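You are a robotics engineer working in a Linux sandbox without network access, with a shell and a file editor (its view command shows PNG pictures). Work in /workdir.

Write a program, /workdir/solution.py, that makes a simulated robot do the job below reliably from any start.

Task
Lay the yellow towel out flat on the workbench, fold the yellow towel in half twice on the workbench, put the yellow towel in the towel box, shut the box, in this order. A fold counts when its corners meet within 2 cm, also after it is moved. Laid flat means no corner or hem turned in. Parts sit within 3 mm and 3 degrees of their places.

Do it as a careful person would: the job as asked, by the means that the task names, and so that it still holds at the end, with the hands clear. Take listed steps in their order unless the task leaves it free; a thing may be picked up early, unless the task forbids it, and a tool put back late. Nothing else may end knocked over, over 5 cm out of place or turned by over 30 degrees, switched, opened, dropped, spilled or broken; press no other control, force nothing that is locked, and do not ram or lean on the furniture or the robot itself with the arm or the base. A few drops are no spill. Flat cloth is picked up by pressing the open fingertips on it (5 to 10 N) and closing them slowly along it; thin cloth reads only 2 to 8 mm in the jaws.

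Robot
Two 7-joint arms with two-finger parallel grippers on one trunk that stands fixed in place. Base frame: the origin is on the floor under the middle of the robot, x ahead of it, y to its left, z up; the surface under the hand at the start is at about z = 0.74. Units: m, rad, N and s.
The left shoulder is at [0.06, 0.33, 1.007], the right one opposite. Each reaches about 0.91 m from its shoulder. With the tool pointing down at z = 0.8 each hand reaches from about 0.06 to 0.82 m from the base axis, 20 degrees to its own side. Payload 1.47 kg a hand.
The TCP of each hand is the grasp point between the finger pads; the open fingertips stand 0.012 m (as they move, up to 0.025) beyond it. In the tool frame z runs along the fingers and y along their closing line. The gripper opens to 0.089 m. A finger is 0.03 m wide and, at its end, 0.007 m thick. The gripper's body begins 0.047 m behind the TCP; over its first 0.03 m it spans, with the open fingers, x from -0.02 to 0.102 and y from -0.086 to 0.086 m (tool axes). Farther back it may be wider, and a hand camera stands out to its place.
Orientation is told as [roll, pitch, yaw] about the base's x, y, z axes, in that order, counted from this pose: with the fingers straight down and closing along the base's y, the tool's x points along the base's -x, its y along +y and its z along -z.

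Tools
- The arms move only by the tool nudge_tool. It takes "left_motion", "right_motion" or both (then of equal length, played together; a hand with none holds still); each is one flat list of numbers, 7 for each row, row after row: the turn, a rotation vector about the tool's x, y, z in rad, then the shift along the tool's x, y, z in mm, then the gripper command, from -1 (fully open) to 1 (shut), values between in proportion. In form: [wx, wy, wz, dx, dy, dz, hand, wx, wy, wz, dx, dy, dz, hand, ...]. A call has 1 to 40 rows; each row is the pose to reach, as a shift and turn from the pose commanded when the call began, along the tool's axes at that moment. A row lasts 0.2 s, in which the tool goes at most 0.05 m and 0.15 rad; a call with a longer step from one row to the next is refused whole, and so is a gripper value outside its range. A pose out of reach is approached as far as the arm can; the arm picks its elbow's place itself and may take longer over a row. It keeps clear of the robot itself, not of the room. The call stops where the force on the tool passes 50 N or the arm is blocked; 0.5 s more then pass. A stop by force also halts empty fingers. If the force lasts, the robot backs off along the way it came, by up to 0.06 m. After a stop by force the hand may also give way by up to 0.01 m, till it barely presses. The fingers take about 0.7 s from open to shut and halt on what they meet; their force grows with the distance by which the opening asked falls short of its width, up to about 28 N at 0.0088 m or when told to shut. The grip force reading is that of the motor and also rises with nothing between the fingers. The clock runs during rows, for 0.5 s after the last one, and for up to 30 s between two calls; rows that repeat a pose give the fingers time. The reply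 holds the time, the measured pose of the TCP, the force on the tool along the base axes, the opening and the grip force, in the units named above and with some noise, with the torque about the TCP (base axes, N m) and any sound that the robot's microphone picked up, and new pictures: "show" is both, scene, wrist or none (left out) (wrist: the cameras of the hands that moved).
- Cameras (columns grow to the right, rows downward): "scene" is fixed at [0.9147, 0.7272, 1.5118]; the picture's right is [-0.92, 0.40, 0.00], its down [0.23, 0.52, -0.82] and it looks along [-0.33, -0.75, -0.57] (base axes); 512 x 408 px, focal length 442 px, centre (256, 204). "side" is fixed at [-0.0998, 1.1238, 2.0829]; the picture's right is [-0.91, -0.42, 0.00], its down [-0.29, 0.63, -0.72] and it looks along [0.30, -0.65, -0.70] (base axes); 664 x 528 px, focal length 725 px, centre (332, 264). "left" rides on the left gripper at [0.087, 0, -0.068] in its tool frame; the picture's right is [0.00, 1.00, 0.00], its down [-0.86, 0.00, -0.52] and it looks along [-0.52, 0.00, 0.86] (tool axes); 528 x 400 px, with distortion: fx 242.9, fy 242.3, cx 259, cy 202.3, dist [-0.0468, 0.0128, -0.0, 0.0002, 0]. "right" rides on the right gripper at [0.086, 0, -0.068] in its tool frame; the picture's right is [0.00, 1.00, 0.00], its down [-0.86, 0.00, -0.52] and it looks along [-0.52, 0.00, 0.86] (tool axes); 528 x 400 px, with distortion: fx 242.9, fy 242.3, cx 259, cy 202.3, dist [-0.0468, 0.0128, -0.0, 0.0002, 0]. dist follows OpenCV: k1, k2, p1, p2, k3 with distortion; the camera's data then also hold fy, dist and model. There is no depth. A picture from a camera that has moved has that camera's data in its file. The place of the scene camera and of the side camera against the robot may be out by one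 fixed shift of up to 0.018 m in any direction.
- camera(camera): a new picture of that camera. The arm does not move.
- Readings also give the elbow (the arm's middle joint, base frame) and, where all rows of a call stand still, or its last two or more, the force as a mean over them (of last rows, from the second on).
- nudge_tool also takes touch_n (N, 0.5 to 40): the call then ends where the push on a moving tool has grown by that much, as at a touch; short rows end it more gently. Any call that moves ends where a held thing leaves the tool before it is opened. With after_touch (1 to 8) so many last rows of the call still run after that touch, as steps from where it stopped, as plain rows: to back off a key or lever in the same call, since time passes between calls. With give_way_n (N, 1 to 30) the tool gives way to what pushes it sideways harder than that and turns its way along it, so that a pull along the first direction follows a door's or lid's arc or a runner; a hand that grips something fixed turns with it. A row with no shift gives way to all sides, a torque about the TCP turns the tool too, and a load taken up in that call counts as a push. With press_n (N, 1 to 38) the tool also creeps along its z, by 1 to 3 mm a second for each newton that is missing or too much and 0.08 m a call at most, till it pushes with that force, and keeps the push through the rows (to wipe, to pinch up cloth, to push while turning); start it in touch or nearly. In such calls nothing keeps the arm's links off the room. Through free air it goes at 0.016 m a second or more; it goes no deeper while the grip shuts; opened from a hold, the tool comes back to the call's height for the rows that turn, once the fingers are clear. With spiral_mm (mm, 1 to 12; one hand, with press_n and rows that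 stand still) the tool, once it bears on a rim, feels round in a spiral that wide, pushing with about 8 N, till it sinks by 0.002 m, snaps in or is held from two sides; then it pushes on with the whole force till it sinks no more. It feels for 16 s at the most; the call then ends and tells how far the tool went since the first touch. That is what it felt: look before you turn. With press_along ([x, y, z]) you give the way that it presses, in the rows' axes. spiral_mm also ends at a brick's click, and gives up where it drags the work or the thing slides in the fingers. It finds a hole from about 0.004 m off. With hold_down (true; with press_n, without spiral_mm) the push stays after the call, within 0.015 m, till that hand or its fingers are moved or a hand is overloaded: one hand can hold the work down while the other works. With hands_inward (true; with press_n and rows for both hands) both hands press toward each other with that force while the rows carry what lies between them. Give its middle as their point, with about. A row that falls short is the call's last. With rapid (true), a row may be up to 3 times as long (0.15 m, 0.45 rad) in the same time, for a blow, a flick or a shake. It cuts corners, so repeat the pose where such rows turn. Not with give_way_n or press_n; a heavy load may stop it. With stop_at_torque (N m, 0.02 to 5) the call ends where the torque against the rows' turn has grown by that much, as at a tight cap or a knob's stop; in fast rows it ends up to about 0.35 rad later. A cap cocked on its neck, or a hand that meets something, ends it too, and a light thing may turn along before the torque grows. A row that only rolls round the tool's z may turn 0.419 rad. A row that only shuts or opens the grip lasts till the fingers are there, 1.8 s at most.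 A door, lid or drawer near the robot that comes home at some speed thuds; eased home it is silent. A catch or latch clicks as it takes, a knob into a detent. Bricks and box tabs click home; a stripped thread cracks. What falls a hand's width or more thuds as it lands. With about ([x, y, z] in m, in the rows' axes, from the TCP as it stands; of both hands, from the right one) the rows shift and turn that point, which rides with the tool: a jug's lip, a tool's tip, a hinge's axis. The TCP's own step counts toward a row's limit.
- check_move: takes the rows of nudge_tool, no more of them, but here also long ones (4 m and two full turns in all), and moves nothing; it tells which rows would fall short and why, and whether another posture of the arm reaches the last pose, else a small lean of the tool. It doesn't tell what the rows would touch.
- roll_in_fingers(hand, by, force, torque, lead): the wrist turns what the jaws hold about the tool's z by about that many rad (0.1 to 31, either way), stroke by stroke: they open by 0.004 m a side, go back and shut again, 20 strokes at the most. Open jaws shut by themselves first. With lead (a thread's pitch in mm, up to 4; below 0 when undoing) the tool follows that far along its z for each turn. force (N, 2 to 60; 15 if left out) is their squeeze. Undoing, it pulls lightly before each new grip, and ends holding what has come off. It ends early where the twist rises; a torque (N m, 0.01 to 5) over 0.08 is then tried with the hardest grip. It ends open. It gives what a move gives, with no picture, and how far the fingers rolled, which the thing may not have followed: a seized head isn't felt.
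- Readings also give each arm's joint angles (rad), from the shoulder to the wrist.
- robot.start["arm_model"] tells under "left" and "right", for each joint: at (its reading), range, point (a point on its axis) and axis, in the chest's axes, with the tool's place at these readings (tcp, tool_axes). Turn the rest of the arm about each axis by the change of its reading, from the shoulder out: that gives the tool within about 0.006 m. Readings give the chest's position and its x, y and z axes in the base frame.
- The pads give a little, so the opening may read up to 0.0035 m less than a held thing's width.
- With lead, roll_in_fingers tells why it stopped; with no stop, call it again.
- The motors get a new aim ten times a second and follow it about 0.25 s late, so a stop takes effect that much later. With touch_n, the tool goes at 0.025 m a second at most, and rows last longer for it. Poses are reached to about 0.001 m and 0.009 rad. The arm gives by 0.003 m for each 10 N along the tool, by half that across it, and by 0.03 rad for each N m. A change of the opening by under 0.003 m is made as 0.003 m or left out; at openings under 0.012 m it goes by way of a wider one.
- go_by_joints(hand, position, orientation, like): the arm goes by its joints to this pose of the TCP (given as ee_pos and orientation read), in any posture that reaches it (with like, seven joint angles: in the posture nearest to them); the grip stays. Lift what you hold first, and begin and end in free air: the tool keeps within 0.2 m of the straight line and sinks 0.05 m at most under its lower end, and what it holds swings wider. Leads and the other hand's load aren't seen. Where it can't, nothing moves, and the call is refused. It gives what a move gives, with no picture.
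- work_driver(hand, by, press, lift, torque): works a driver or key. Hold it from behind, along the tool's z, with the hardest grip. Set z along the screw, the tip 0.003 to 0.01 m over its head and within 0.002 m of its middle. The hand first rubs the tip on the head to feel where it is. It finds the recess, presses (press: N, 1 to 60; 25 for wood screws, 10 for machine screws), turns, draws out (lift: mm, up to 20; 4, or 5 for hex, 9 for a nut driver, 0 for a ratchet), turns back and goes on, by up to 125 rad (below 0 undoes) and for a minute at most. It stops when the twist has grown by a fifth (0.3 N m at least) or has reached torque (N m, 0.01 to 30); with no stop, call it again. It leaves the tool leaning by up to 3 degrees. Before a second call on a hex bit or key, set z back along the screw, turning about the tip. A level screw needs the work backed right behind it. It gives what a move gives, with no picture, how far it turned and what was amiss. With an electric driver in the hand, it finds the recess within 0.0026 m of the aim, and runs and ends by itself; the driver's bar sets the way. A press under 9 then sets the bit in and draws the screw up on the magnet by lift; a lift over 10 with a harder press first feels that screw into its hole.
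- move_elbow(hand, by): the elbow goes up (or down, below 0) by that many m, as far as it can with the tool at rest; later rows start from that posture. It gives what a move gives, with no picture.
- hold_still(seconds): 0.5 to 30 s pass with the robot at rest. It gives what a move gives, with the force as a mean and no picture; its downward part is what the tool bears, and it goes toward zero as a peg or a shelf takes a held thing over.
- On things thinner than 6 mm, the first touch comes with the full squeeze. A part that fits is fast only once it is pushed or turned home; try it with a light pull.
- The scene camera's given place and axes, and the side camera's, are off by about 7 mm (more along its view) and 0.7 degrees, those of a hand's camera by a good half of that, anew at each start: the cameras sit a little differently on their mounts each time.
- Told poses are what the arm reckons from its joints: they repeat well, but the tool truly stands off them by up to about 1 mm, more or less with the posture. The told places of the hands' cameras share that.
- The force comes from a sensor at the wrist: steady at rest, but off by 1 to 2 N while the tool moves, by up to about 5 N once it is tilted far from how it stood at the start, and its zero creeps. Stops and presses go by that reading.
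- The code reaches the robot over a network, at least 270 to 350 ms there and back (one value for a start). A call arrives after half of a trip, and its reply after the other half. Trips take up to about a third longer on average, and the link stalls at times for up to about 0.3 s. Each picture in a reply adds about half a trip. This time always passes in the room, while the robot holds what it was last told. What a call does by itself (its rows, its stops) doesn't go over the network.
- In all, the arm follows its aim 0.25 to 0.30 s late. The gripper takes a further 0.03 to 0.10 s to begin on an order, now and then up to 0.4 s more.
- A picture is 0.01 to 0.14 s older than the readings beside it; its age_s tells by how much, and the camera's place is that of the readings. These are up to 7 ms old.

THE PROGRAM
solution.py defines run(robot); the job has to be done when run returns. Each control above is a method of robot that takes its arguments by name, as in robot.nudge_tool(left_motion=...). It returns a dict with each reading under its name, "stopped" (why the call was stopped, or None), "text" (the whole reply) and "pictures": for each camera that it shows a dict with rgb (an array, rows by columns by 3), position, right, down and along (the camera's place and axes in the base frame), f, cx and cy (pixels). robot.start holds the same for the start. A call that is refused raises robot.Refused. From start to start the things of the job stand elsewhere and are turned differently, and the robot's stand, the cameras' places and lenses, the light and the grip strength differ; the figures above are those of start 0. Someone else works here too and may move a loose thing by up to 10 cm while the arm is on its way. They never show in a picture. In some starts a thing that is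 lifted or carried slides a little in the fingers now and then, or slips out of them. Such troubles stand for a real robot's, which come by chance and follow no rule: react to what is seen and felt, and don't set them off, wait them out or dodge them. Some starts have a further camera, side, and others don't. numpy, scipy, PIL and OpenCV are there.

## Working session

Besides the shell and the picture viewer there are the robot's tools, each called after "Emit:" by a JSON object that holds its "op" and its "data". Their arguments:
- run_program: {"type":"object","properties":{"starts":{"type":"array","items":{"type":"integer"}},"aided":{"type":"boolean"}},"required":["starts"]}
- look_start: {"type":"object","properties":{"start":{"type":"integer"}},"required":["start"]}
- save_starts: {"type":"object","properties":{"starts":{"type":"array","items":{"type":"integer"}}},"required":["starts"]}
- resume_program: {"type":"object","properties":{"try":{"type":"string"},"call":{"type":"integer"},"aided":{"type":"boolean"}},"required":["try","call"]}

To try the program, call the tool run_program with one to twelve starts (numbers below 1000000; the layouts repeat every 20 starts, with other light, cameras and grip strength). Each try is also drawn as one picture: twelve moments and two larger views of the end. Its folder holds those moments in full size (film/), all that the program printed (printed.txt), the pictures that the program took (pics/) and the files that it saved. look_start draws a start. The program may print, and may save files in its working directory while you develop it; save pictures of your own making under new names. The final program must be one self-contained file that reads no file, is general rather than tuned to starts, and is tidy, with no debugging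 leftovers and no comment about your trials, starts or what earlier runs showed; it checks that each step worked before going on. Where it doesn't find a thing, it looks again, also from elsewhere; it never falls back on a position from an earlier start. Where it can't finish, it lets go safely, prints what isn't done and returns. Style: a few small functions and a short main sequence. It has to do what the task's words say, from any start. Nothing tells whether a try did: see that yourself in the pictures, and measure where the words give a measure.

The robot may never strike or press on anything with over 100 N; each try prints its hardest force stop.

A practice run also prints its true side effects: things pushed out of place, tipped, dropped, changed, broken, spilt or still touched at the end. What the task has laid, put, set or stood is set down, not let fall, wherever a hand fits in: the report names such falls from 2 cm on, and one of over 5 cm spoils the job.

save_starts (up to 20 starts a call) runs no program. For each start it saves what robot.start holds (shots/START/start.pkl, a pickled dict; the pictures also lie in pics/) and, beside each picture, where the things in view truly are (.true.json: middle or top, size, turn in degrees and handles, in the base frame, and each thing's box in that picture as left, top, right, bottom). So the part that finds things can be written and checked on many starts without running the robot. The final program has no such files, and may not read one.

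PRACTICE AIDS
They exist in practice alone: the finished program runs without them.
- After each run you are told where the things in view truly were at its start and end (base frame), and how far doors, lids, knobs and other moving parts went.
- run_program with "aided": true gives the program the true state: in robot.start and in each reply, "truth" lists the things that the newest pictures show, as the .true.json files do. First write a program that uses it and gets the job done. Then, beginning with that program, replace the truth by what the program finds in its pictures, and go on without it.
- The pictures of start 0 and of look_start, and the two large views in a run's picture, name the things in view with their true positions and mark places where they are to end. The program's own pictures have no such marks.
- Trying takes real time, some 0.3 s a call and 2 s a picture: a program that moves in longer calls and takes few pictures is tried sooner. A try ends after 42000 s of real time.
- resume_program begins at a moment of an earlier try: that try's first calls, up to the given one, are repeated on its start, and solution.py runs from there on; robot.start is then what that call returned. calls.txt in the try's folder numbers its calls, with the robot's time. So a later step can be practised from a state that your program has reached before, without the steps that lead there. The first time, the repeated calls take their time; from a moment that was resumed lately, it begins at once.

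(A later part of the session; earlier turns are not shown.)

View /workdir/v/m.png

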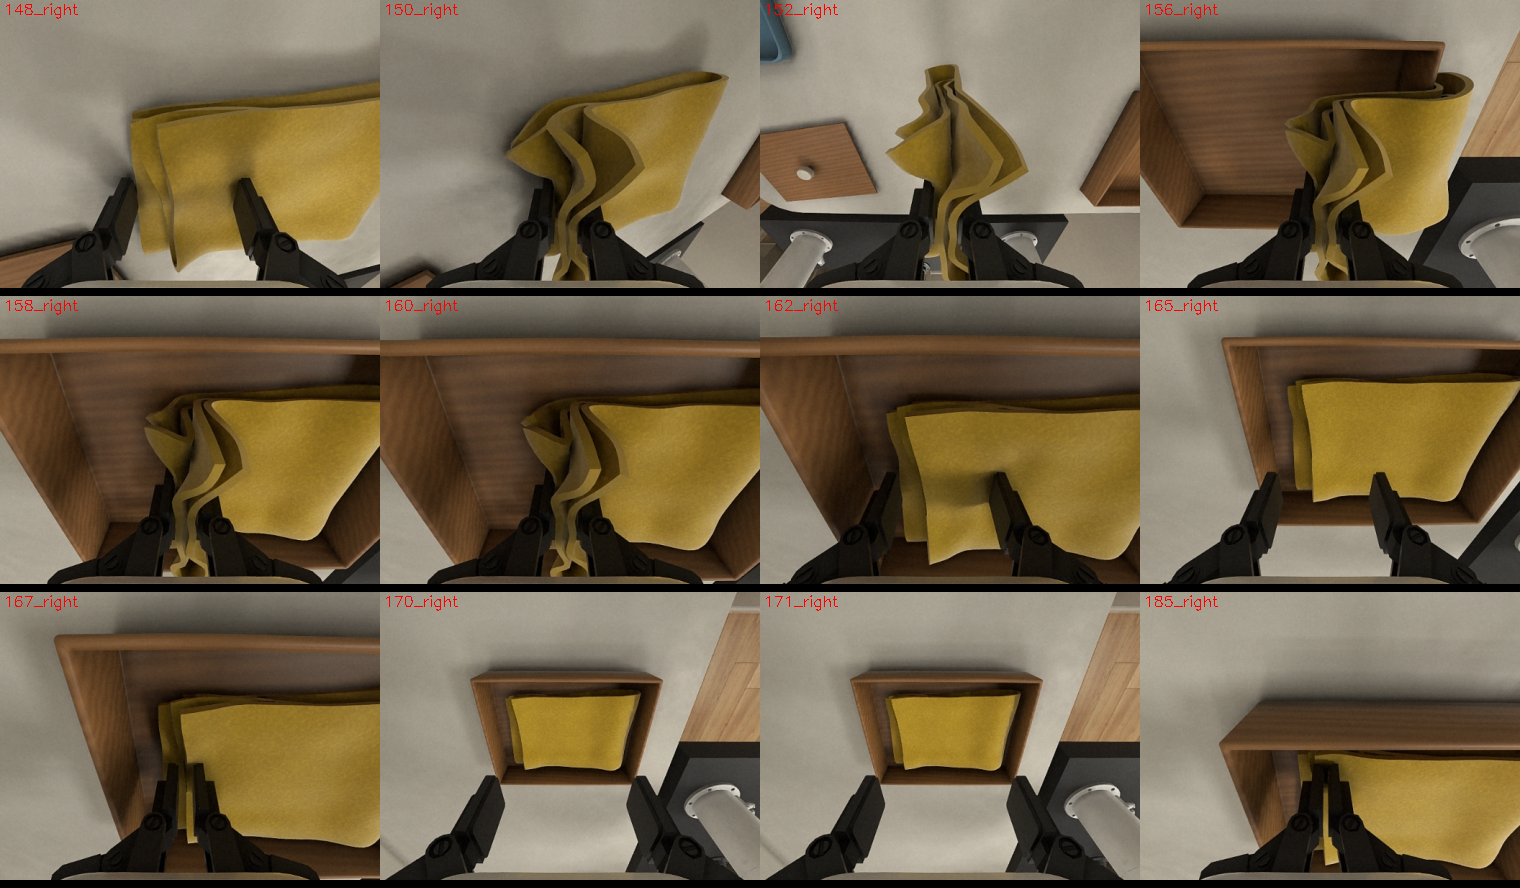

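```bash
cd /workdir && ls src dev && wc -l src/* && cat src/a_rig.py
```

```text
dev:
brief.sh
col.py
dbg.py
dists.py
dv.py
e1.py
e2.py
e3.py
e4.py
e5.py
e6.py
e7.py
e8.py
e9.py
f1.py
f1stat.py
g1.py
g2.py
g3.py
h1.py
h2.py
h3.py
h4.py
h5.py
k.sh
k1.py
k2.py
kx.py
last.sh
lib.py
mk.sh
mk2.sh
mont.py
s.sh
sheet.py
t1.py
t10.py
t2.py
t3.py
t4.py
t5.py
t6.py
t7.py
t8.py
t9.py
top.py
truths.py
x.py
zoom0.py

src:
a_rig.py
b_see.py
c_find.py
d_flat.py
e_fold.py
f_lid.py
g_main.py
  230 src/a_rig.py
  234 src/b_see.py
  140 src/c_find.py
  161 src/d_flat.py
   84 src/e_fold.py
  102 src/f_lid.py
   37 src/g_main.py
  988 total
"""Spreads a crumpled towel, folds it twice, lays it in its box and puts the lid on."""
from collections import namedtuple
from itertools import combinations

import cv2
import numpy as np
from scipy.ndimage import gaussian_filter1d, minimum_filter1d
from scipy.optimize import least_squares
from scipy.spatial.transform import Rotation

# ---------------------------------------------------------------- the robot

HANDS = ("left", "right")
SIDE = {"left": 1.0, "right": -1.0}
SHOULDER = {h: np.array([0.06, 0.33 * SIDE[h], 1.007]) for h in HANDS}
FINGERS_DOWN = np.diag([-1.0, 1.0, -1.0])
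UP = np.array([0.0, 0.0, 1.0])
WIDE = 0.089          # full opening of the jaws
FINGER = 0.007        # thickness of a fingertip
BENCH = 0.74
EASY_POSTURE = [0.0, 0.0, 0.0, 1.8, 0.0, 1.4, 0.0]
CLEAR = 0.88          # an empty hand passes over everything at this height


class Trouble(Exception):
    """A step did not go as planned."""


class OutOfReach(Trouble):
    """An arm could not follow its way."""


def vec(*values):
    return np.array(values, float)


def unit(v):
    return v / np.linalg.norm(v)


def heading(v):
    return np.arctan2(v[1], v[0])


def along(angle):
    return vec(np.cos(angle), np.sin(angle))


def wrapped(angle, period=2 * np.pi):
    return (angle + period / 2) % period - period / 2


def tip_length(gap):
    """How far the fingertips stand beyond the TCP at this opening."""
    return 0.012 + 0.055 * (np.sqrt(1 - ((gap / 2 - 0.009) / 0.055) ** 2) - 0.764)


def pose(xy, z, yaw, gap, lean=(0.0, 0.0)):
    """A hand pose; lean is the level direction the fingers point in, times the angle."""
    return vec(xy[0], xy[1], z, yaw, lean[0], lean[1], gap)


def changed(old, xy=None, z=None, yaw=None, gap=None, lean=None, rise=0.0):
    return pose(old[:2] if xy is None else xy, (old[2] if z is None else z) + rise,
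                old[3] if yaw is None else yaw, old[6] if gap is None else gap,
                old[4:6] if lean is None else lean)


def axes_of(p):
    turn = Rotation.from_rotvec([p[5], -p[4], 0]) * Rotation.from_rotvec([0, 0, p[3]])
    return turn.as_matrix() @ FINGERS_DOWN


def overreach(hand, p):
    """By how much the wrist would be too far from the shoulder."""
    z = axes_of(p)[:, 2]
    d = SHOULDER[hand] - p[:3] + 0.247 * z
    return np.hypot(d @ z, np.linalg.norm(d - (d @ z) * z) - 0.076) - 0.632


def within_reach(hand, p):
    """The pose, leaning away from the shoulder as far as its reach needs."""
    p, out = p.copy(), unit(p[:2] - SHOULDER[hand][:2])
    for _ in range(120):
        if overreach(hand, p) <= 0:
            break
        p[4:6] += 0.01 * out
    return p


def closing_yaw(direction):
    """A yaw with which the jaws close along a direction."""
    return heading(direction) - np.pi / 2


def half_turns(hand, *stations):
    """The half turns to add to the yaws of (xy, yaw) stations to keep the wrist in mid-range."""
    turns = [yaw - heading(xy[:2] - SHOULDER[hand][:2]) for xy, yaw in stations]
    return np.pi * np.round(SIDE[hand] - (max(turns) + min(turns)) / (2 * np.pi))


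def other(hand):
    return HANDS[hand == "left"]


class Rig:
    """Moves the hands through way points given in the base frame."""

    def __init__(self, robot):
        self.robot, self.reply = robot, robot.start
        self.aim, self.sent, self.mount = {}, {}, {h: np.zeros(6) for h in HANDS}
        self.aside = {"left": 0.62, "right": -0.43}
        for hand in HANDS:
            self.take_reading(hand, 0.0 if self.reply[hand + "_gripper_force"] > 2 else self.gap(hand))

    def call(self, control, **arguments):
        try:
            self.reply = getattr(self.robot, control)(**arguments)
        except self.robot.Refused as refusal:
            raise Trouble(str(refusal))

    def gap(self, hand):
        return self.reply[hand + "_grip_width"]

    def force(self, hand):
        return np.array(self.reply[hand + "_ft_force"])

    def measured(self, hand):
        turn = Rotation.from_euler("xyz", self.reply[hand + "_orientation"])
        return np.array(self.reply[hand + "_ee_pos"]), turn.as_matrix() @ FINGERS_DOWN

    def take_reading(self, hand, gap):
        position, axes = self.sent[hand] = self.measured(hand)
        level = axes[:2, 2]
        lean = level * np.arctan2(np.linalg.norm(level), -axes[2, 2]) / max(np.linalg.norm(level), 1e-9)
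        x = Rotation.from_rotvec([-lean[1], lean[0], 0]).apply(axes[:, 0])
        near = self.aim[hand][3] if hand in self.aim else 2.2 * SIDE[hand]
        self.aim[hand] = pose(position, position[2], near + wrapped(heading(-x) - near), gap, lean)

    def rows(self, hand, poses):
        origin, axes = self.sent[hand]
        flat = []
        for p in poses:
            flat += [*Rotation.from_matrix(axes.T @ axes_of(p)).as_rotvec(),
                     *(1000 * axes.T @ (p[:3] - origin)), np.clip(1 - 2 * p[6] / WIDE, -1, 1)]
        return [float(v) for v in flat]

    def play(self, paths, **options):
        """Runs one row for each pose; tells whether a touch that was asked for ended it."""
        for start in range(0, len(next(iter(paths.values()))), 40):
            part = {h: path[start:start + 40] for h, path in paths.items()}
            real = {h: [within_reach(h, p) for p in path] for h, path in part.items()}
            self.call("nudge_tool", **{h + "_motion": self.rows(h, real[h]) for h in part}, **options)
            stopped, short = self.reply["stopped"], "out of reach" in self.reply["text"]
            for hand in part:
                end, reached = real[hand][-1], self.measured(hand)[0]
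                in_the_air = end[2] > BENCH + 0.04
                self.aim[hand], self.sent[hand] = part[hand][-1], (reached if in_the_air else end[:3], axes_of(end))
                if stopped or short or "press_n" in options or np.linalg.norm(reached - end[:3]) > 0.0055:
                    self.take_reading(hand, end[6])
            if stopped and "as was asked" in stopped:
                return True
            if stopped or short:
                raise Trouble(stopped) if stopped else OutOfReach("a pose is out of reach")
        return False

    def move(self, ways, speed=0.22, rest=0, **options):
        """Takes each hand through its list of poses; the hands pass their way points together."""
        paths = {h: [self.aim[h]] for h in ways}
        for k in range(max(map(len, ways.values()))):
            legs = {h: (paths[h][-1], way[min(k, len(way) - 1)]) for h, way in ways.items()}
            steps = max(self.steps(h, a, b, speed) for h, (a, b) in legs.items())
            if any(np.abs(b - a).max() > 1e-5 for a, b in legs.values()):
                for hand, (a, b) in legs.items():
                    paths[hand] += list(np.linspace(a, b, steps + 1)[1:])
        return self.play({h: path[1:] + path[-1:] * rest for h, path in paths.items()}, **options)

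    @staticmethod
    def steps(hand, a, b, speed):
        steps = max(1, int(np.ceil(np.linalg.norm((b - a)[:3]) / (0.2 * speed))), int(np.ceil(abs(b[3] - a[3]) / 0.13)))
        while True:
            turns = Rotation.from_matrix([axes_of(within_reach(hand, p)) for p in np.linspace(a, b, steps + 1)])
            if (turns[:-1].inv() * turns[1:]).magnitude().max() < 0.135:
                return steps
            steps += 1 + steps // 8

    def parked(self, hand):
        return pose((0.38, self.aside[hand]), 1.02, SIDE[hand] * np.pi, WIDE)

    def travel(self, goals):
        """Takes empty hands over the things on the bench to their goals; a hand without one parks."""
        goals = {h: goals.get(h, self.parked(h)) for h in HANDS}
        goals = {h: p for h, p in goals.items() if np.abs(p - self.aim[h]).max() > 1e-4}
        if not goals:
            return
        high = lambda p, z=CLEAR: changed(p, z=max(p[2], z))
        try:
            for hand in filter(self.is_twisted, goals):
                self.move({hand: [high(self.aim[hand], CLEAR + 0.07)]})
                self.swing(hand, self.aim[hand])
            self.move({h: [high(self.aim[h]), high(p), p] for h, p in goals.items()})
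        except OutOfReach:
            for hand in sorted(goals, key=lambda h: -SIDE[h] * (goals[h][1] - self.aim[h][1])):
                self.swing(hand, high(goals[hand], CLEAR + 0.07))
            self.move({h: [p] for h, p in goals.items()})

    def is_twisted(self, hand):
        """Whether the upper arm has drifted toward the end of a joint."""
        return np.abs(self.reply[hand + "_joint angles"][:3]).max() > 1.5

    def swing(self, hand, goal):
        """Goes to a pose by the joints, in a posture far from their ends."""
        real = within_reach(hand, goal)
        angles = Rotation.from_matrix(axes_of(real) @ FINGERS_DOWN).as_euler("xyz")
        self.call("go_by_joints", hand=hand, position=real[:3].tolist(), orientation=angles.tolist(), like=EASY_POSTURE)
        self.aim[hand] = goal
        self.take_reading(hand, goal[6])

    def set_gap(self, hands, gap):
        self.play({h: [changed(self.aim[h], gap=gap)] for h in hands})

    def touch_down(self, hand, lowest, force=4):
        """Lowers the hand gently; tells whether it met something."""
        return self.move({hand: [changed(self.aim[hand], z=lowest)]}, speed=0.025, touch_n=force)

    def holds(self, hand):
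        return self.aim[hand][6] == 0 and self.gap(hand) > 0.0015

    def look(self, hand):
        return View(self.robot.camera(camera=hand)["pictures"][hand], self.mount[hand])
```

```bash
cd /workdir && cat src/b_see.py src/c_find.py
```

```text
# ---------------------------------------------------------------- pictures

BOX = vec(0.25, 0.19)         # outer size of the box and of its lid
RIM = BENCH + 0.055
PLATE, PLUG = 0.004, 0.007    # thickness of the lid's plate and of the plug under it
LID_TOP = BENCH + PLUG + PLATE
KNOB = 0.03
TOWEL = vec(0.40, 0.277)
LAYER = 0.004
BLUR = 0.7                    # pixels by which an outline lies inside the true edge


class View:
    """A picture with its camera's geometry and the colours of the things in it."""

    def __init__(self, picture, mount=np.zeros(6)):
        self.told = np.array(picture["position"]), np.column_stack([picture[k] for k in ("right", "down", "along")])
        self.lens = np.array([[picture["f"], 0, picture["cx"]], [0, picture.get("fy", picture["f"]), picture["cy"]], [0, 0, 1.0]])
        self.dist = np.array(picture.get("dist", np.zeros(5)), float)
        self.remount(mount)
        rgb = cv2.GaussianBlur(np.asarray(picture["rgb"], np.float32), (0, 0), 0.7) + 1
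        top, low = rgb.max(2), rgb.min(2)
        grey = (top - low < 0.25 * top) & (top > np.percentile(top, 35)) & (top < 250)
        rgb /= np.median(rgb[grey], 0) if grey.sum() > 500 else np.median(rgb)
        red, green, blue = cv2.resize(rgb, None, fx=2, fy=2, interpolation=cv2.INTER_LINEAR).transpose(2, 0, 1)
        warmth, near = red - blue, np.ones((11, 11))
        tinted = cv2.dilate(((warmth > 0.24 * red) & (warmth > 0.06)).astype(np.uint8), near) > 0
        warm = tinted & (warmth > np.minimum(0.33 * red, 0.5 * cv2.dilate(warmth, near)))
        reddish = red - green > 0.40 * warmth
        self.richness = warmth / red
        self.masks = {"towel": warm & ~reddish, "wood": warm & reddish,
                      "tray": (warmth < -0.25 * blue) & (blue > 0.3),
                      "pale": (np.abs(warmth) < 0.2 * red) & (red > 0.5),
                      "dark": (np.maximum(red, blue) < 0.33) & ~warm}

    def remount(self, mount):
        """Corrects the told place of the camera by a small turn and shift in its own axes."""
        position, axes = self.told
        self.position, self.axes = position + axes @ mount[3:], axes @ Rotation.from_rotvec(mount[:3]).as_matrix()

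    def slopes(self, pixels):
        return cv2.undistortPoints(np.reshape(pixels, (-1, 1, 2)).astype(float), self.lens, self.dist)[:, 0]

    def on_plane(self, slopes, z):
        rays = np.column_stack([slopes, np.ones(len(slopes))]) @ self.axes.T
        return (self.position + rays * ((z - self.position[2]) / np.minimum(rays[:, 2:], -0.05)))[:, :2]

    def slopes_to(self, points):
        local = (points - self.position) @ self.axes
        return local[:, :2] / np.maximum(local[:, 2:], 0.01)

    def shows(self, colour, xy, z):
        """For each point at height z, whether the picture has this colour there."""
        slopes = self.slopes_to(np.column_stack([xy, np.full(len(xy), z)])).clip(-1.6, 1.6)
        pixels = cv2.projectPoints(np.column_stack([slopes, np.ones(len(xy))]), np.zeros(3), np.zeros(3), self.lens, self.dist)[0]
        mask = np.pad(self.masks[colour], 1)
        column, row = np.clip(2 * pixels[:, 0] + 2, 0, vec(*mask.shape[::-1]) - 1).astype(int).T
        return mask[row, column]

    def patches(self, colour, z):
        """The patches of a colour that may lie on the bench, the largest first."""
        opened = lambda name, size: cv2.morphologyEx(self.masks[name].astype(np.uint8), cv2.MORPH_OPEN, np.ones((size, size)))
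        hidden = cv2.dilate(opened("dark", 13), np.ones((11, 11)))
        hidden[:3], hidden[-3:], hidden[:, :3], hidden[:, -3:] = 1, 1, 1, 1
        found = []
        for contour in cv2.findContours(opened(colour, 3), cv2.RETR_EXTERNAL, cv2.CHAIN_APPROX_NONE)[0]:
            pixels = contour[:, 0]
            if len(pixels) < 80:
                continue
            inside = cv2.drawContours(np.zeros_like(hidden), [contour], 0, 1, -1) > 0
            if colour != "towel" or np.percentile(self.richness[inside], 75) > 0.52:
                found.append(Patch(self, self.slopes(pixels / 2 - 0.25), hidden[pixels[:, 1], pixels[:, 0]] == 0, z))
        return sorted((p for p in found if 0.2 < p.middle[0] < 1.05 and abs(p.middle[1]) < 0.9), key=lambda p: -p.area)

    def knobs(self, z):
        """Where round, pale spots of the knob's size lie amid wood."""
        contours, family = cv2.findContours(self.masks["wood"].astype(np.uint8), cv2.RETR_CCOMP, cv2.CHAIN_APPROX_NONE)
        holes = [self.on_plane(self.slopes(c / 2 - 0.25), z) for k, c in enumerate(contours) if family[0, k, 3] >= 0 and len(c) > 40]
        circles = [(*cv2.minEnclosingCircle(h.astype(np.float32)), cv2.contourArea(h.astype(np.float32))) for h in holes]
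        return [vec(*xy) for xy, radius, area in circles
                if 0.7 < 2 * radius / KNOB < 1.7 and area > 1.8 * radius ** 2 and self.shows("pale", np.array([xy]), z)[0]]


class Patch:
    """The outline of a patch of colour; where it is not clear, something hides its true edge."""

    def __init__(self, view, slopes, clear, z):
        self.view, self.slopes, self.clear = view, slopes, clear
        self.bounds = slopes[clear & (beyond_hull(slopes, slopes) > -0.008)][::3]
        self.outline = view.on_plane(slopes, z)
        self.area = cv2.contourArea(self.outline.astype(np.float32))
        middle, size, angle = cv2.minAreaRect(self.outline.astype(np.float32))
        self.middle, self.size = vec(*middle), np.sort(size)[::-1]
        self.yaw = np.radians(angle) + (size[0] < size[1]) * np.pi / 2
        self.whole = clear.mean() > 0.98


def block_corners(place, size, heights):
    """The corners of an upright block at place = (x, y, yaw)."""
    length, width = along(place[2]) * size[0] / 2, along(place[2] + np.pi / 2) * size[1] / 2
    return np.array([[*(place[:2] + a * length + b * width), z] for z in heights for a, b in ((1, 1), (-1, 1), (-1, -1), (1, -1))])


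def footprint(place, size=BOX):
    return block_corners(place, size, [0])[:, :2].astype(np.float32)


def box_in(view):
    """The wooden patch that is as large as the box and has no knob."""
    knobs = view.knobs(RIM)
    for patch in view.patches("wood", RIM):
        if 0.5 < patch.area / BOX.prod() < 1.6 and patch.size[0] < 0.34 and all(np.linalg.norm(k - patch.middle) > 0.08 for k in knobs):
            return patch


Lid = namedtuple("Lid", "middle yaw whole")


def lid_in(view):
    """Of the rectangles around a knob, the one whose border best parts wood from the rest."""
    def wood_on(place, margin):
        corners = footprint(place, BOX + 2 * margin)
        return view.shows("wood", np.vstack(np.linspace(corners, np.roll(corners, 1, 0), 30)), LID_TOP).mean()

    places = [vec(*knob, yaw) for knob in view.knobs(LID_TOP + 0.017) for yaw in np.arange(-np.pi / 2, np.pi / 2, 0.02)]
    contrasts = [np.mean([wood_on(place, -margin) - wood_on(place, margin) for margin in (0.003, 0.006, 0.012)]) for place in places]
    if max(contrasts, default=0) > 0.35:
        place = places[np.argmax(contrasts)]
        return Lid(place[:2], place[2], True)


def beyond_hull(points, others):
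    """How far each point lies outside the convex hull of others."""
    hull = others[cv2.convexHull(1000 * others.astype(np.float32), returnPoints=False)[:, 0]]
    edges = np.roll(hull, -1, 0) - hull
    normals = edges[:, ::-1] * (1, -1) / np.linalg.norm(edges, axis=1, keepdims=True)
    return (points @ normals.T - (hull * normals).sum(1)).max(1)


def outline_gaps(patch, corners):
    """How many pixels each point of the outline lies outside the picture of a block."""
    return beyond_hull(patch.bounds, patch.view.slopes_to(corners)) * patch.view.lens[0, 0]


def softened(gaps, scale):
    return np.sign(gaps) * scale * np.sqrt(np.log1p((gaps / scale) ** 2))


def fit_block(patch, place, heights, slack=0.001):
    """Fits a block as large as the box: (x, y, yaw, rise, two slopes), and the share of the outline that agrees."""
    def gaps(q):
        corners = block_corners(q[:3], BOX, vec(*heights) + q[3])
        corners[:, 2] += (corners[:, :2] - q[:2]) @ q[4:]
        return outline_gaps(patch, corners) + BLUR

    q = vec(*place[:3], 0, 0, 0)
    for scale in (20, 4, 0.7):
        q = least_squares(lambda q: np.append(softened(gaps(q), scale), q[3:] / slack), q, x_scale=0.004).x
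    return q, np.mean(np.abs(gaps(q)) < 2)


def fit_mount(patches, place):
    """The correction of a camera's told place with which its views of the box agree, and the box's place."""
    def errors(q, scale):
        for patch in patches:
            patch.view.remount(q[:6])
        corners = block_corners(q[6:9], BOX, (BENCH, RIM))
        gaps = np.concatenate([outline_gaps(patch, corners) + q[9] for patch in patches])
        return np.concatenate([softened(gaps, scale), q[:3] / 0.0017, q[3:6] / 0.001])

    q = vec(*np.zeros(6), *place, BLUR)
    for scale in (4, 0.7):
        fit = least_squares(errors, q, args=(scale,), x_scale=[0.004] * 9 + [1])
        q = fit.x
    return q[:6], q[6:9], np.mean(np.abs(fit.fun) < 1)


Corner = namedtuple("Corner", "tip inward opening blunt flaw")


def ring_of(outline, step=0.002):
    """The outline as evenly spaced points, counter-clockwise."""
    points = gaussian_filter1d(outline, 1.5, axis=0, mode="wrap")
    if cv2.contourArea(points.astype(np.float32), oriented=True) < 0:
        points = points[::-1]
    points = np.vstack([points, points[:1]])
    way = np.append(0, np.linalg.norm(np.diff(points, axis=0), axis=1).cumsum())
    return np.column_stack([np.interp(np.arange(0, way[-1], step), way, points[:, k]) for k in (0, 1)])


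def line_through(points):
    """A point on the best line, its direction from the first point to the last, and the points' scatter."""
    middle = points.mean(0)
    _, spread, axes = np.linalg.svd(points - middle)
    return middle, axes[0] * np.sign(axes[0] @ (points[-1] - points[0])), spread[1] / np.sqrt(len(points))


def meeting_of(a, u, b, v):
    return a + u * np.linalg.lstsq(np.column_stack([u, -v]), b - a, rcond=None)[0][0]


def corners_of(outline):
    """The tips of an outline; the flaw tells how unlike a crisp, square cloth corner each one is."""
    ring = ring_of(outline)
    angle = (heading((np.roll(ring, 13, 0) - ring).T) - heading((np.roll(ring, -13, 0) - ring).T)) % (2 * np.pi)
    corners = []
    for i in np.flatnonzero((angle == minimum_filter1d(angle, 17, mode="wrap")) & (angle < 2.45)):
        (a, u, rough_u), (b, v, rough_v) = (line_through(ring.take(i + way * np.arange(4, 24), 0, mode="wrap")) for way in (1, -1))
        opening = (heading(v) - heading(u)) % (2 * np.pi)
        inward = unit(ring.take(i + np.arange(-20, 21), 0, mode="wrap").mean(0) - ring[i])
        near = ring.take(i + np.arange(-6, 7), 0, mode="wrap")
        tip = near[np.argmin(near @ inward)]
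        blunt = np.linalg.norm(meeting_of(a, u, b, v) - tip)
        flaw = min(blunt / 0.007, 2) + min((rough_u + rough_v) / 0.002, 1.5) + abs(opening - np.pi / 2) / (0.3 if opening > np.pi / 2 else 0.8)
        corners.append(Corner(tip - 0.002 * inward, inward, opening, blunt, flaw))
    return corners


def rectangle_of(patch):
    """Where the hems of a rectangle that lies across the bench meet: near left, near right, far right, far left."""
    left = along(wrapped(patch.yaw - np.pi / 2, np.pi) + np.pi / 2)
    frame = np.array([(left[1], -left[0]), left])
    ring = (ring_of(patch.outline) - patch.middle) @ frame.T
    corners = []
    for signs in ((-1, 1), (-1, -1), (1, -1), (1, 1)):
        inset = patch.size[::-1] / 2 - ring * signs
        hems = [ring[(inset[:, k] < np.minimum(0.035, inset[:, 1 - k] - 0.012)) & (abs(inset[:, 1 - k] - 0.065) < 0.04)] for k in (0, 1)]
        if min(map(len, hems)) < 15:
            raise Trouble("the towel is not a rectangle")
        (a, u, _), (b, v, _) = map(line_through, hems)
        corners.append(meeting_of(a, u, b, v))
    return patch.middle + np.array(corners) @ frame


# ---------------------------------------------------------------- finding things

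VANTAGES = [(0.50, -0.48), (0.50, -0.15), (0.50, 0.20), (0.62, 0.42), (0.66, -0.42), (0.66, -0.08)]


def nearer_hand(xy):
    return "left" if xy[1] > 0.0 else "right"


def look_at(rig, hand, xy, height=1.05, yaw=None):
    """A view from above in which the open fingers do not hide the place."""
    yaw = SIDE[hand] * np.pi if yaw is None else yaw
    rig.travel({hand: pose(xy - 0.05 * along(yaw), height, yaw, WIDE)})
    return rig.look(hand)


def search(rig, name, pick, near, hand=None):
    """The whole outline of a thing: looks at a likely place first and then all over the bench."""
    for place in [near, *sorted(VANTAGES, key=lambda v: np.linalg.norm(v - near))]:
        for height in (1.05, 1.08, 1.14):
            patch = pick(look_at(rig, hand or nearer_hand(place), vec(*place), height))
            if patch is None:
                break
            if patch.whole or height > 1.1:
                return patch
            place = np.clip(patch.middle + (0, 0.03), (0.33, -0.62), (0.70, 0.45))
        hand = None
    raise Trouble(f"the {name} is nowhere to be seen")


def grip_yaw(hand, place):
    """The yaw with which the jaws close along the long side of the lid or the box."""
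    middle = 0.75 * np.pi * SIDE[hand]
    return middle + wrapped(place[2] - np.pi / 2 - middle, np.pi)


def find_lid(rig, hand, place):
    """The lid's place (x, y, yaw), seen from right above it."""
    for _ in range(4):
        lid = lid_in(look_at(rig, hand, place[:2], LID_TOP + 0.26, grip_yaw(hand, place))) or search(rig, "lid", lid_in, place[:2])
        moved, place = np.linalg.norm(lid.middle - place[:2]), vec(*lid.middle, lid.yaw)
        if moved < 0.03:
            return place
    raise Trouble("the lid is not clearly seen")


def find_box(rig, place):
    """The box's place (x, y, yaw), seen from right above it."""
    for _ in range(4):
        patch = box_in(look_at(rig, "right", place[:2], RIM + 0.26, grip_yaw("right", place))) or search(rig, "box", box_in, place[:2])
        seen, share = fit_block(patch, vec(*patch.middle, patch.yaw), (BENCH, RIM))
        moved, place = np.linalg.norm(seen[:2] - place[:2]), vec(*seen[:2], wrapped(seen[2], np.pi))
        if share > 0.85 and moved < 0.03 and patch.clear.mean() > 0.8:
            return place
    raise Trouble("the box is not clearly seen")


def find_towel(rig, near, hand=None, layers=1):
    def largest(view):
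        return next((p for p in view.patches("towel", BENCH + layers * LAYER) if p.area > 0.004), None)

    return search(rig, "towel", largest, near, hand)


def calibrate(rig):
    """Finds the box, and from three sides of it how the right hand's camera truly sits."""
    box = vec(*VANTAGES[0], 0)
    for _ in range(3):
        box = find_box(rig, box)
        stands = ((-0.5, (0.03, 0.02), 1.08), (-1.0, (0.02, -0.06), 1.0), (-1.5, (-0.04, 0.02), 1.08))
        patches = [box_in(look_at(rig, "right", box[:2] + shift, z, turn * np.pi)) for turn, shift, z in stands]
        if all(patches):
            mount, box, share = fit_mount(patches, box)
            if share > 0.85:
                rig.mount["right"] = mount
                return box
    raise Trouble("the views of the box do not agree")


def overlap(a, b):
    return min(len(a), len(b)) > 2 and cv2.intersectConvexConvex(a, b)[0] > 0


class Site:
    """Where the things stand, and the free strip of the bench between them."""

    def __init__(self, rig):
        self.box, self.lid = calibrate(rig), vec(0.42, 0.20, np.pi / 2)
        self.tray, self.near = np.zeros((0, 2), np.float32), 0.30
        rig.aside["right"] = min(self.box[1], rig.aside["right"])
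        self.find_edge(look_at(rig, "right", self.box[:2] + (0, 0.3)))
        self.survey(rig)
        self.towel = self.tray.mean(0) if len(self.tray) else self.origin + (0.17, 0)

    def survey(self, rig):
        self.lid = find_lid(rig, "left", self.lid)
        self.tray = self.tray_in(look_at(rig, "left", self.lid[:2] + (0.22, 0)))

    @staticmethod
    def tray_in(view):
        parts = [p.outline for p in view.patches("tray", BENCH + 0.02)]
        return cv2.convexHull(np.vstack(parts).astype(np.float32))[:, 0] if parts else np.zeros((0, 2), np.float32)

    @property
    def right(self):
        return footprint(self.box)[:, 1].max()

    @property
    def left(self):
        tray = self.tray[self.tray[:, 0] < self.near + 0.33]
        return min(footprint(self.lid)[:, 1].min(), tray[:, 1].min(initial=1))

    @property
    def middle(self):
        """The y of the middle of the spread towel, with more room beside the tall box."""
        return self.right + TOWEL[0] / 2 + np.clip(self.left - self.right - TOWEL[0] - 0.03, 0.05, 0.085)

    @property
    def origin(self):
        """The middle of the spread towel's near hem."""
        return vec(self.near, self.middle)

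    def find_edge(self, view):
        """Sets how near to the robot the towel may lie on the bench."""
        xs = np.arange(0.44, 0.25, -0.005)
        ys = np.linspace(self.right + 0.08, self.right + 0.3, 9)
        bench = [np.mean(view.shows("pale", np.column_stack([np.full(9, x), ys]), BENCH)) > 0.5 for x in xs]
        self.near = max(0.30, xs[np.argmin(bench + [False]) - 1] + 0.03)

    def is_free(self, view):
        """Whether a view shows nothing but the towel on the strip."""
        grid = self.origin + 0.01 * np.mgrid[0:28, -20:21].reshape(2, -1).T
        return sum(view.shows(colour, grid, BENCH + LAYER).sum() for colour in ("wood", "tray")) < 25

    def room_for(self, xy, closing, gap):
        """Whether fingers that stand on the bench there miss the box and the tray."""
        fingers = lambda beyond: footprint(vec(*xy, heading(closing)), (gap + 2 * beyond, 0.036))
        return not (overlap(fingers(0.025), footprint(self.box)) or overlap(fingers(0.012), self.tray))
```

```bash
cd /workdir && cat src/d_flat.py
```

```text
# ---------------------------------------------------------------- laying the towel flat

def pinch(rig, spots, gap, highest=BENCH + 0.02):
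    """Sets open fingertips on the cloth at each hand's (xy, yaw) and closes them along it."""
    rig.travel({h: pose(xy, highest + tip_length(gap), yaw, gap) for h, (xy, yaw) in spots.items()})
    for hand in spots:
        rig.touch_down(hand, BENCH + tip_length(gap) - 0.006)

    def closing(p):
        wiggle = 0.001 * along(p[3])
        return [changed(p, xy=p[:2] + wiggle * (k % 2), gap=gap * share, rise=tip_length(gap * share) - tip_length(gap) - 0.0025)
                for k, share in enumerate((1, 1, 0.85, 0.7, 0.55, 0.4, 0))]

    rig.play({h: closing(rig.aim[h]) for h in spots})
    if not all(map(rig.holds, spots)):
        raise Trouble("the fingers found no cloth")


def carry(rig, ways, speed=0.22, **options):
    """Moves hands that hold the cloth, and checks that they still do."""
    touched = rig.move(ways, speed, **options)
    if not all(map(rig.holds, ways)):
        raise Trouble("the cloth slipped from the fingers")
    return touched


def trail(rig, site, hand, xy, yaw, gap, highest):
    """Hangs the towel from one point and draws it down onto the bench; returns where it let go."""
    start, end = site.origin + np.array({"left": ((0.36, 0.14), (0.03, 0.06)), "right": ((0.31, 0.17), (0.03, -0.14))}[hand])
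    yaw += half_turns(hand, (xy, yaw), (start, yaw), (end, yaw))
    pinch(rig, {hand: (xy, yaw)}, gap, highest)
    level = changed(rig.aim[hand], lean=(0, 0))
    carry(rig, {hand: [changed(level, z=0.98), changed(level, xy=start, z=1.24)]}, rest=2)
    carry(rig, {hand: [changed(level, xy=start, z=0.79 + np.linalg.norm(end - start)), changed(level, xy=end, z=0.785)]})
    rig.set_gap([hand], 0.05)
    return end


def both_at(x, middle, spacing, z, yaws):
    return {h: pose((x, middle + SIDE[h] * spacing / 2), z, yaws[h], 0) for h in HANDS}


def in_turn(stations):
    return {h: [station[h] for station in stations] for h in HANDS}


def spread(rig, site, left, right):
    """Lifts two corners, pulls the cloth taut between them and draws it down onto the bench."""
    spots, yaws = {}, {}
    for hand, corner, partner in (("left", left, right), ("right", right, left)):
        xy, yaw = corner_grip(site, hand, corner)
        inward = heading(partner.tip - corner.tip)
        across = inward + wrapped(yaw - inward, np.pi)
        turn = wrapped(-SIDE[hand] * 0.75 * np.pi - across)
        yaw += half_turns(hand, (xy, yaw), (vec(site.near, site.middle + SIDE[hand] * 0.17), yaw + turn))
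        spots[hand], yaws[hand] = (xy, yaw), yaw + turn
    pinch(rig, spots, 0.048)
    spacing = min(np.linalg.norm(spots["left"][0] - spots["right"][0]) - 0.025, 0.38)
    up = {h: changed(rig.aim[h], lean=(0, 0), rise=0.06) for h in HANDS}
    carry(rig, in_turn([up, both_at(site.near + 0.22, site.middle, spacing, 1.06, yaws)]))
    carry(rig, in_turn([both_at(site.near + 0.22, site.middle, 0.40, 1.06, yaws)]), 0.025, touch_n=2)
    spacing = min(rig.aim["left"][1] - rig.aim["right"][1] - 0.008, 0.38)
    way = ((0.38, 1.06), (0.28, 0.98), (0.13, 0.80), (0.03, 0.775))
    stations = [both_at(site.near + x, site.middle, spacing, z, yaws) for x, z in way]
    carry(rig, in_turn(stations[:1]), 0.15)
    carry(rig, in_turn(stations[1:]))
    rig.set_gap(HANDS, 0.05)


def square_corners(patch):
    """The outermost points of a rectangle that lies about square to the robot: near left, near right, far right, far left."""
    ring = ring_of(patch.outline)
    return np.array([ring[np.argmax(ring @ way)] for way in ((-1, 1), (-1, -1), (1, -1), (1, 1))])


def is_flat(patch):
    quad = square_corners(patch)
    sides = np.linalg.norm(quad - np.roll(quad, -1, 0), axis=1) / np.tile(TOWEL, 2)
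    crisp = [c.tip for c in corners_of(patch.outline) if c.blunt < 0.009 and abs(c.opening - np.pi / 2) < 0.38]
    return (patch.area > 0.95 * TOWEL.prod() and sides.min() > 0.93 and sides.max() < 1.05
            and all(any(np.linalg.norm(q - tip) < 0.012 for tip in crisp) for q in quad))


def corner_grip(site, hand, corner):
    """Where and with what yaw a hand can pinch a corner, if it can."""
    xy = corner.tip + 0.02 * corner.inward
    if np.linalg.norm(xy - SHOULDER[hand][:2]) < 0.755 and xy[0] > 0.26:
        for turn in (0, 0.4, -0.4, 0.8, -0.8, 1.2, -1.2):
            closing = along(heading(corner.inward) + turn)
            if site.room_for(xy, closing, 0.048):
                return xy, closing_yaw(closing)


def best_pair(site, patch):
    """The two tips that are most like the ends of a long hem, or else of a diagonal."""
    pairs = []
    for left, right in combinations(sorted(corners_of(patch.outline), key=lambda c: -c.tip[1]), 2):
        length = np.linalg.norm(left.tip - right.tip)
        if length > 0.32 and left.tip[1] - right.tip[1] > 0.2 and corner_grip(site, "left", left) and corner_grip(site, "right", right):
            pairs.append((left.flaw + right.flaw + 2.5 * (length > 1.08 * TOWEL[0]), left, right))
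    return min(pairs, key=lambda pair: pair[0])[1:] if pairs else None


def thickest_point(patch):
    ring = ring_of(patch.outline, 0.005).astype(np.float32)
    grid = patch.middle + 0.01 * np.mgrid[-15:16, -15:16].reshape(2, -1).T
    return max(grid, key=lambda xy: cv2.pointPolygonTest(ring, tuple(map(float, xy)), True))


def lay_flat(rig, site):
    """Opens the towel step by step; returns its corners once it lies flat."""
    tangled, areas, released = True, [], site.origin
    patch = find_towel(rig, site.towel)
    for _ in range(20):
        if is_flat(patch):
            return rectangle_of(patch)
        tips = [c for c in corners_of(patch.outline) if corner_grip(site, "right", c)]
        pair = best_pair(site, patch)
        try:
            if tangled or not (tips or pair):
                xy = thickest_point(patch)
                released, areas = trail(rig, site, nearer_hand(xy), xy, np.pi / 2, 0.06, BENCH + 0.08), []
            elif pair:
                spread(rig, site, *pair)
            else:
                tip = max(tips, key=lambda c: np.linalg.norm(c.tip - released) - 0.015 * c.flaw)
                released = trail(rig, site, "right", *corner_grip(site, "right", tip), 0.048, BENCH + 0.03)
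        except Trouble as trouble:
            recover(rig, site, trouble)
        site.towel = site.origin + (0.17, 0)
        patch = find_towel(rig, site.towel, "right")
        if not site.is_free(patch.view):
            site.box = find_box(rig, site.box)
            site.survey(rig)
            make_room(rig, site)
            patch = find_towel(rig, patch.middle)
        areas.append(patch.area / TOWEL.prod())
        tangled = len(areas) > 4 and max(areas[-3:]) < min(0.8, max(areas[:-3]) + 0.05)
    raise Trouble("the towel does not come to lie flat")


def recover(rig, site, trouble):
    """Sets down on the free strip whatever is still held, and opens the hands."""
    print("Trying again:", trouble)
    for hand in HANDS:
        if holds_lid(rig, hand):
            now = rig.aim[hand]
            set_lid_down(rig, hand, changed(now, xy=(now[0], max(now[1], site.middle + 0.05)), rise=0.015, lean=(0, 0)))
    holding = [h for h in HANDS if rig.holds(h) and rig.aim[h][2] > 0.80]
    if len(holding) == 1:
        idle = other(holding[0])
        rig.move({idle: [changed(rig.aim[idle], gap=0.05, rise=0.05), rig.parked(idle)]})
    if holding:
        down = {h: changed(rig.aim[h], xy=site.origin + (0.06, SIDE[h] * 0.14), lean=(0, 0)) for h in holding}
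        over = {h: changed(p, xy=p[:2] + (0.2, 0), z=max(p[2], 0.95)) for h, p in down.items()}
        rig.move({h: [over[h], changed(down[h], z=0.79)] for h in holding})
    shut = [h for h in HANDS if rig.aim[h][6] < 0.03]
    if shut:
        rig.set_gap(shut, 0.045)
```

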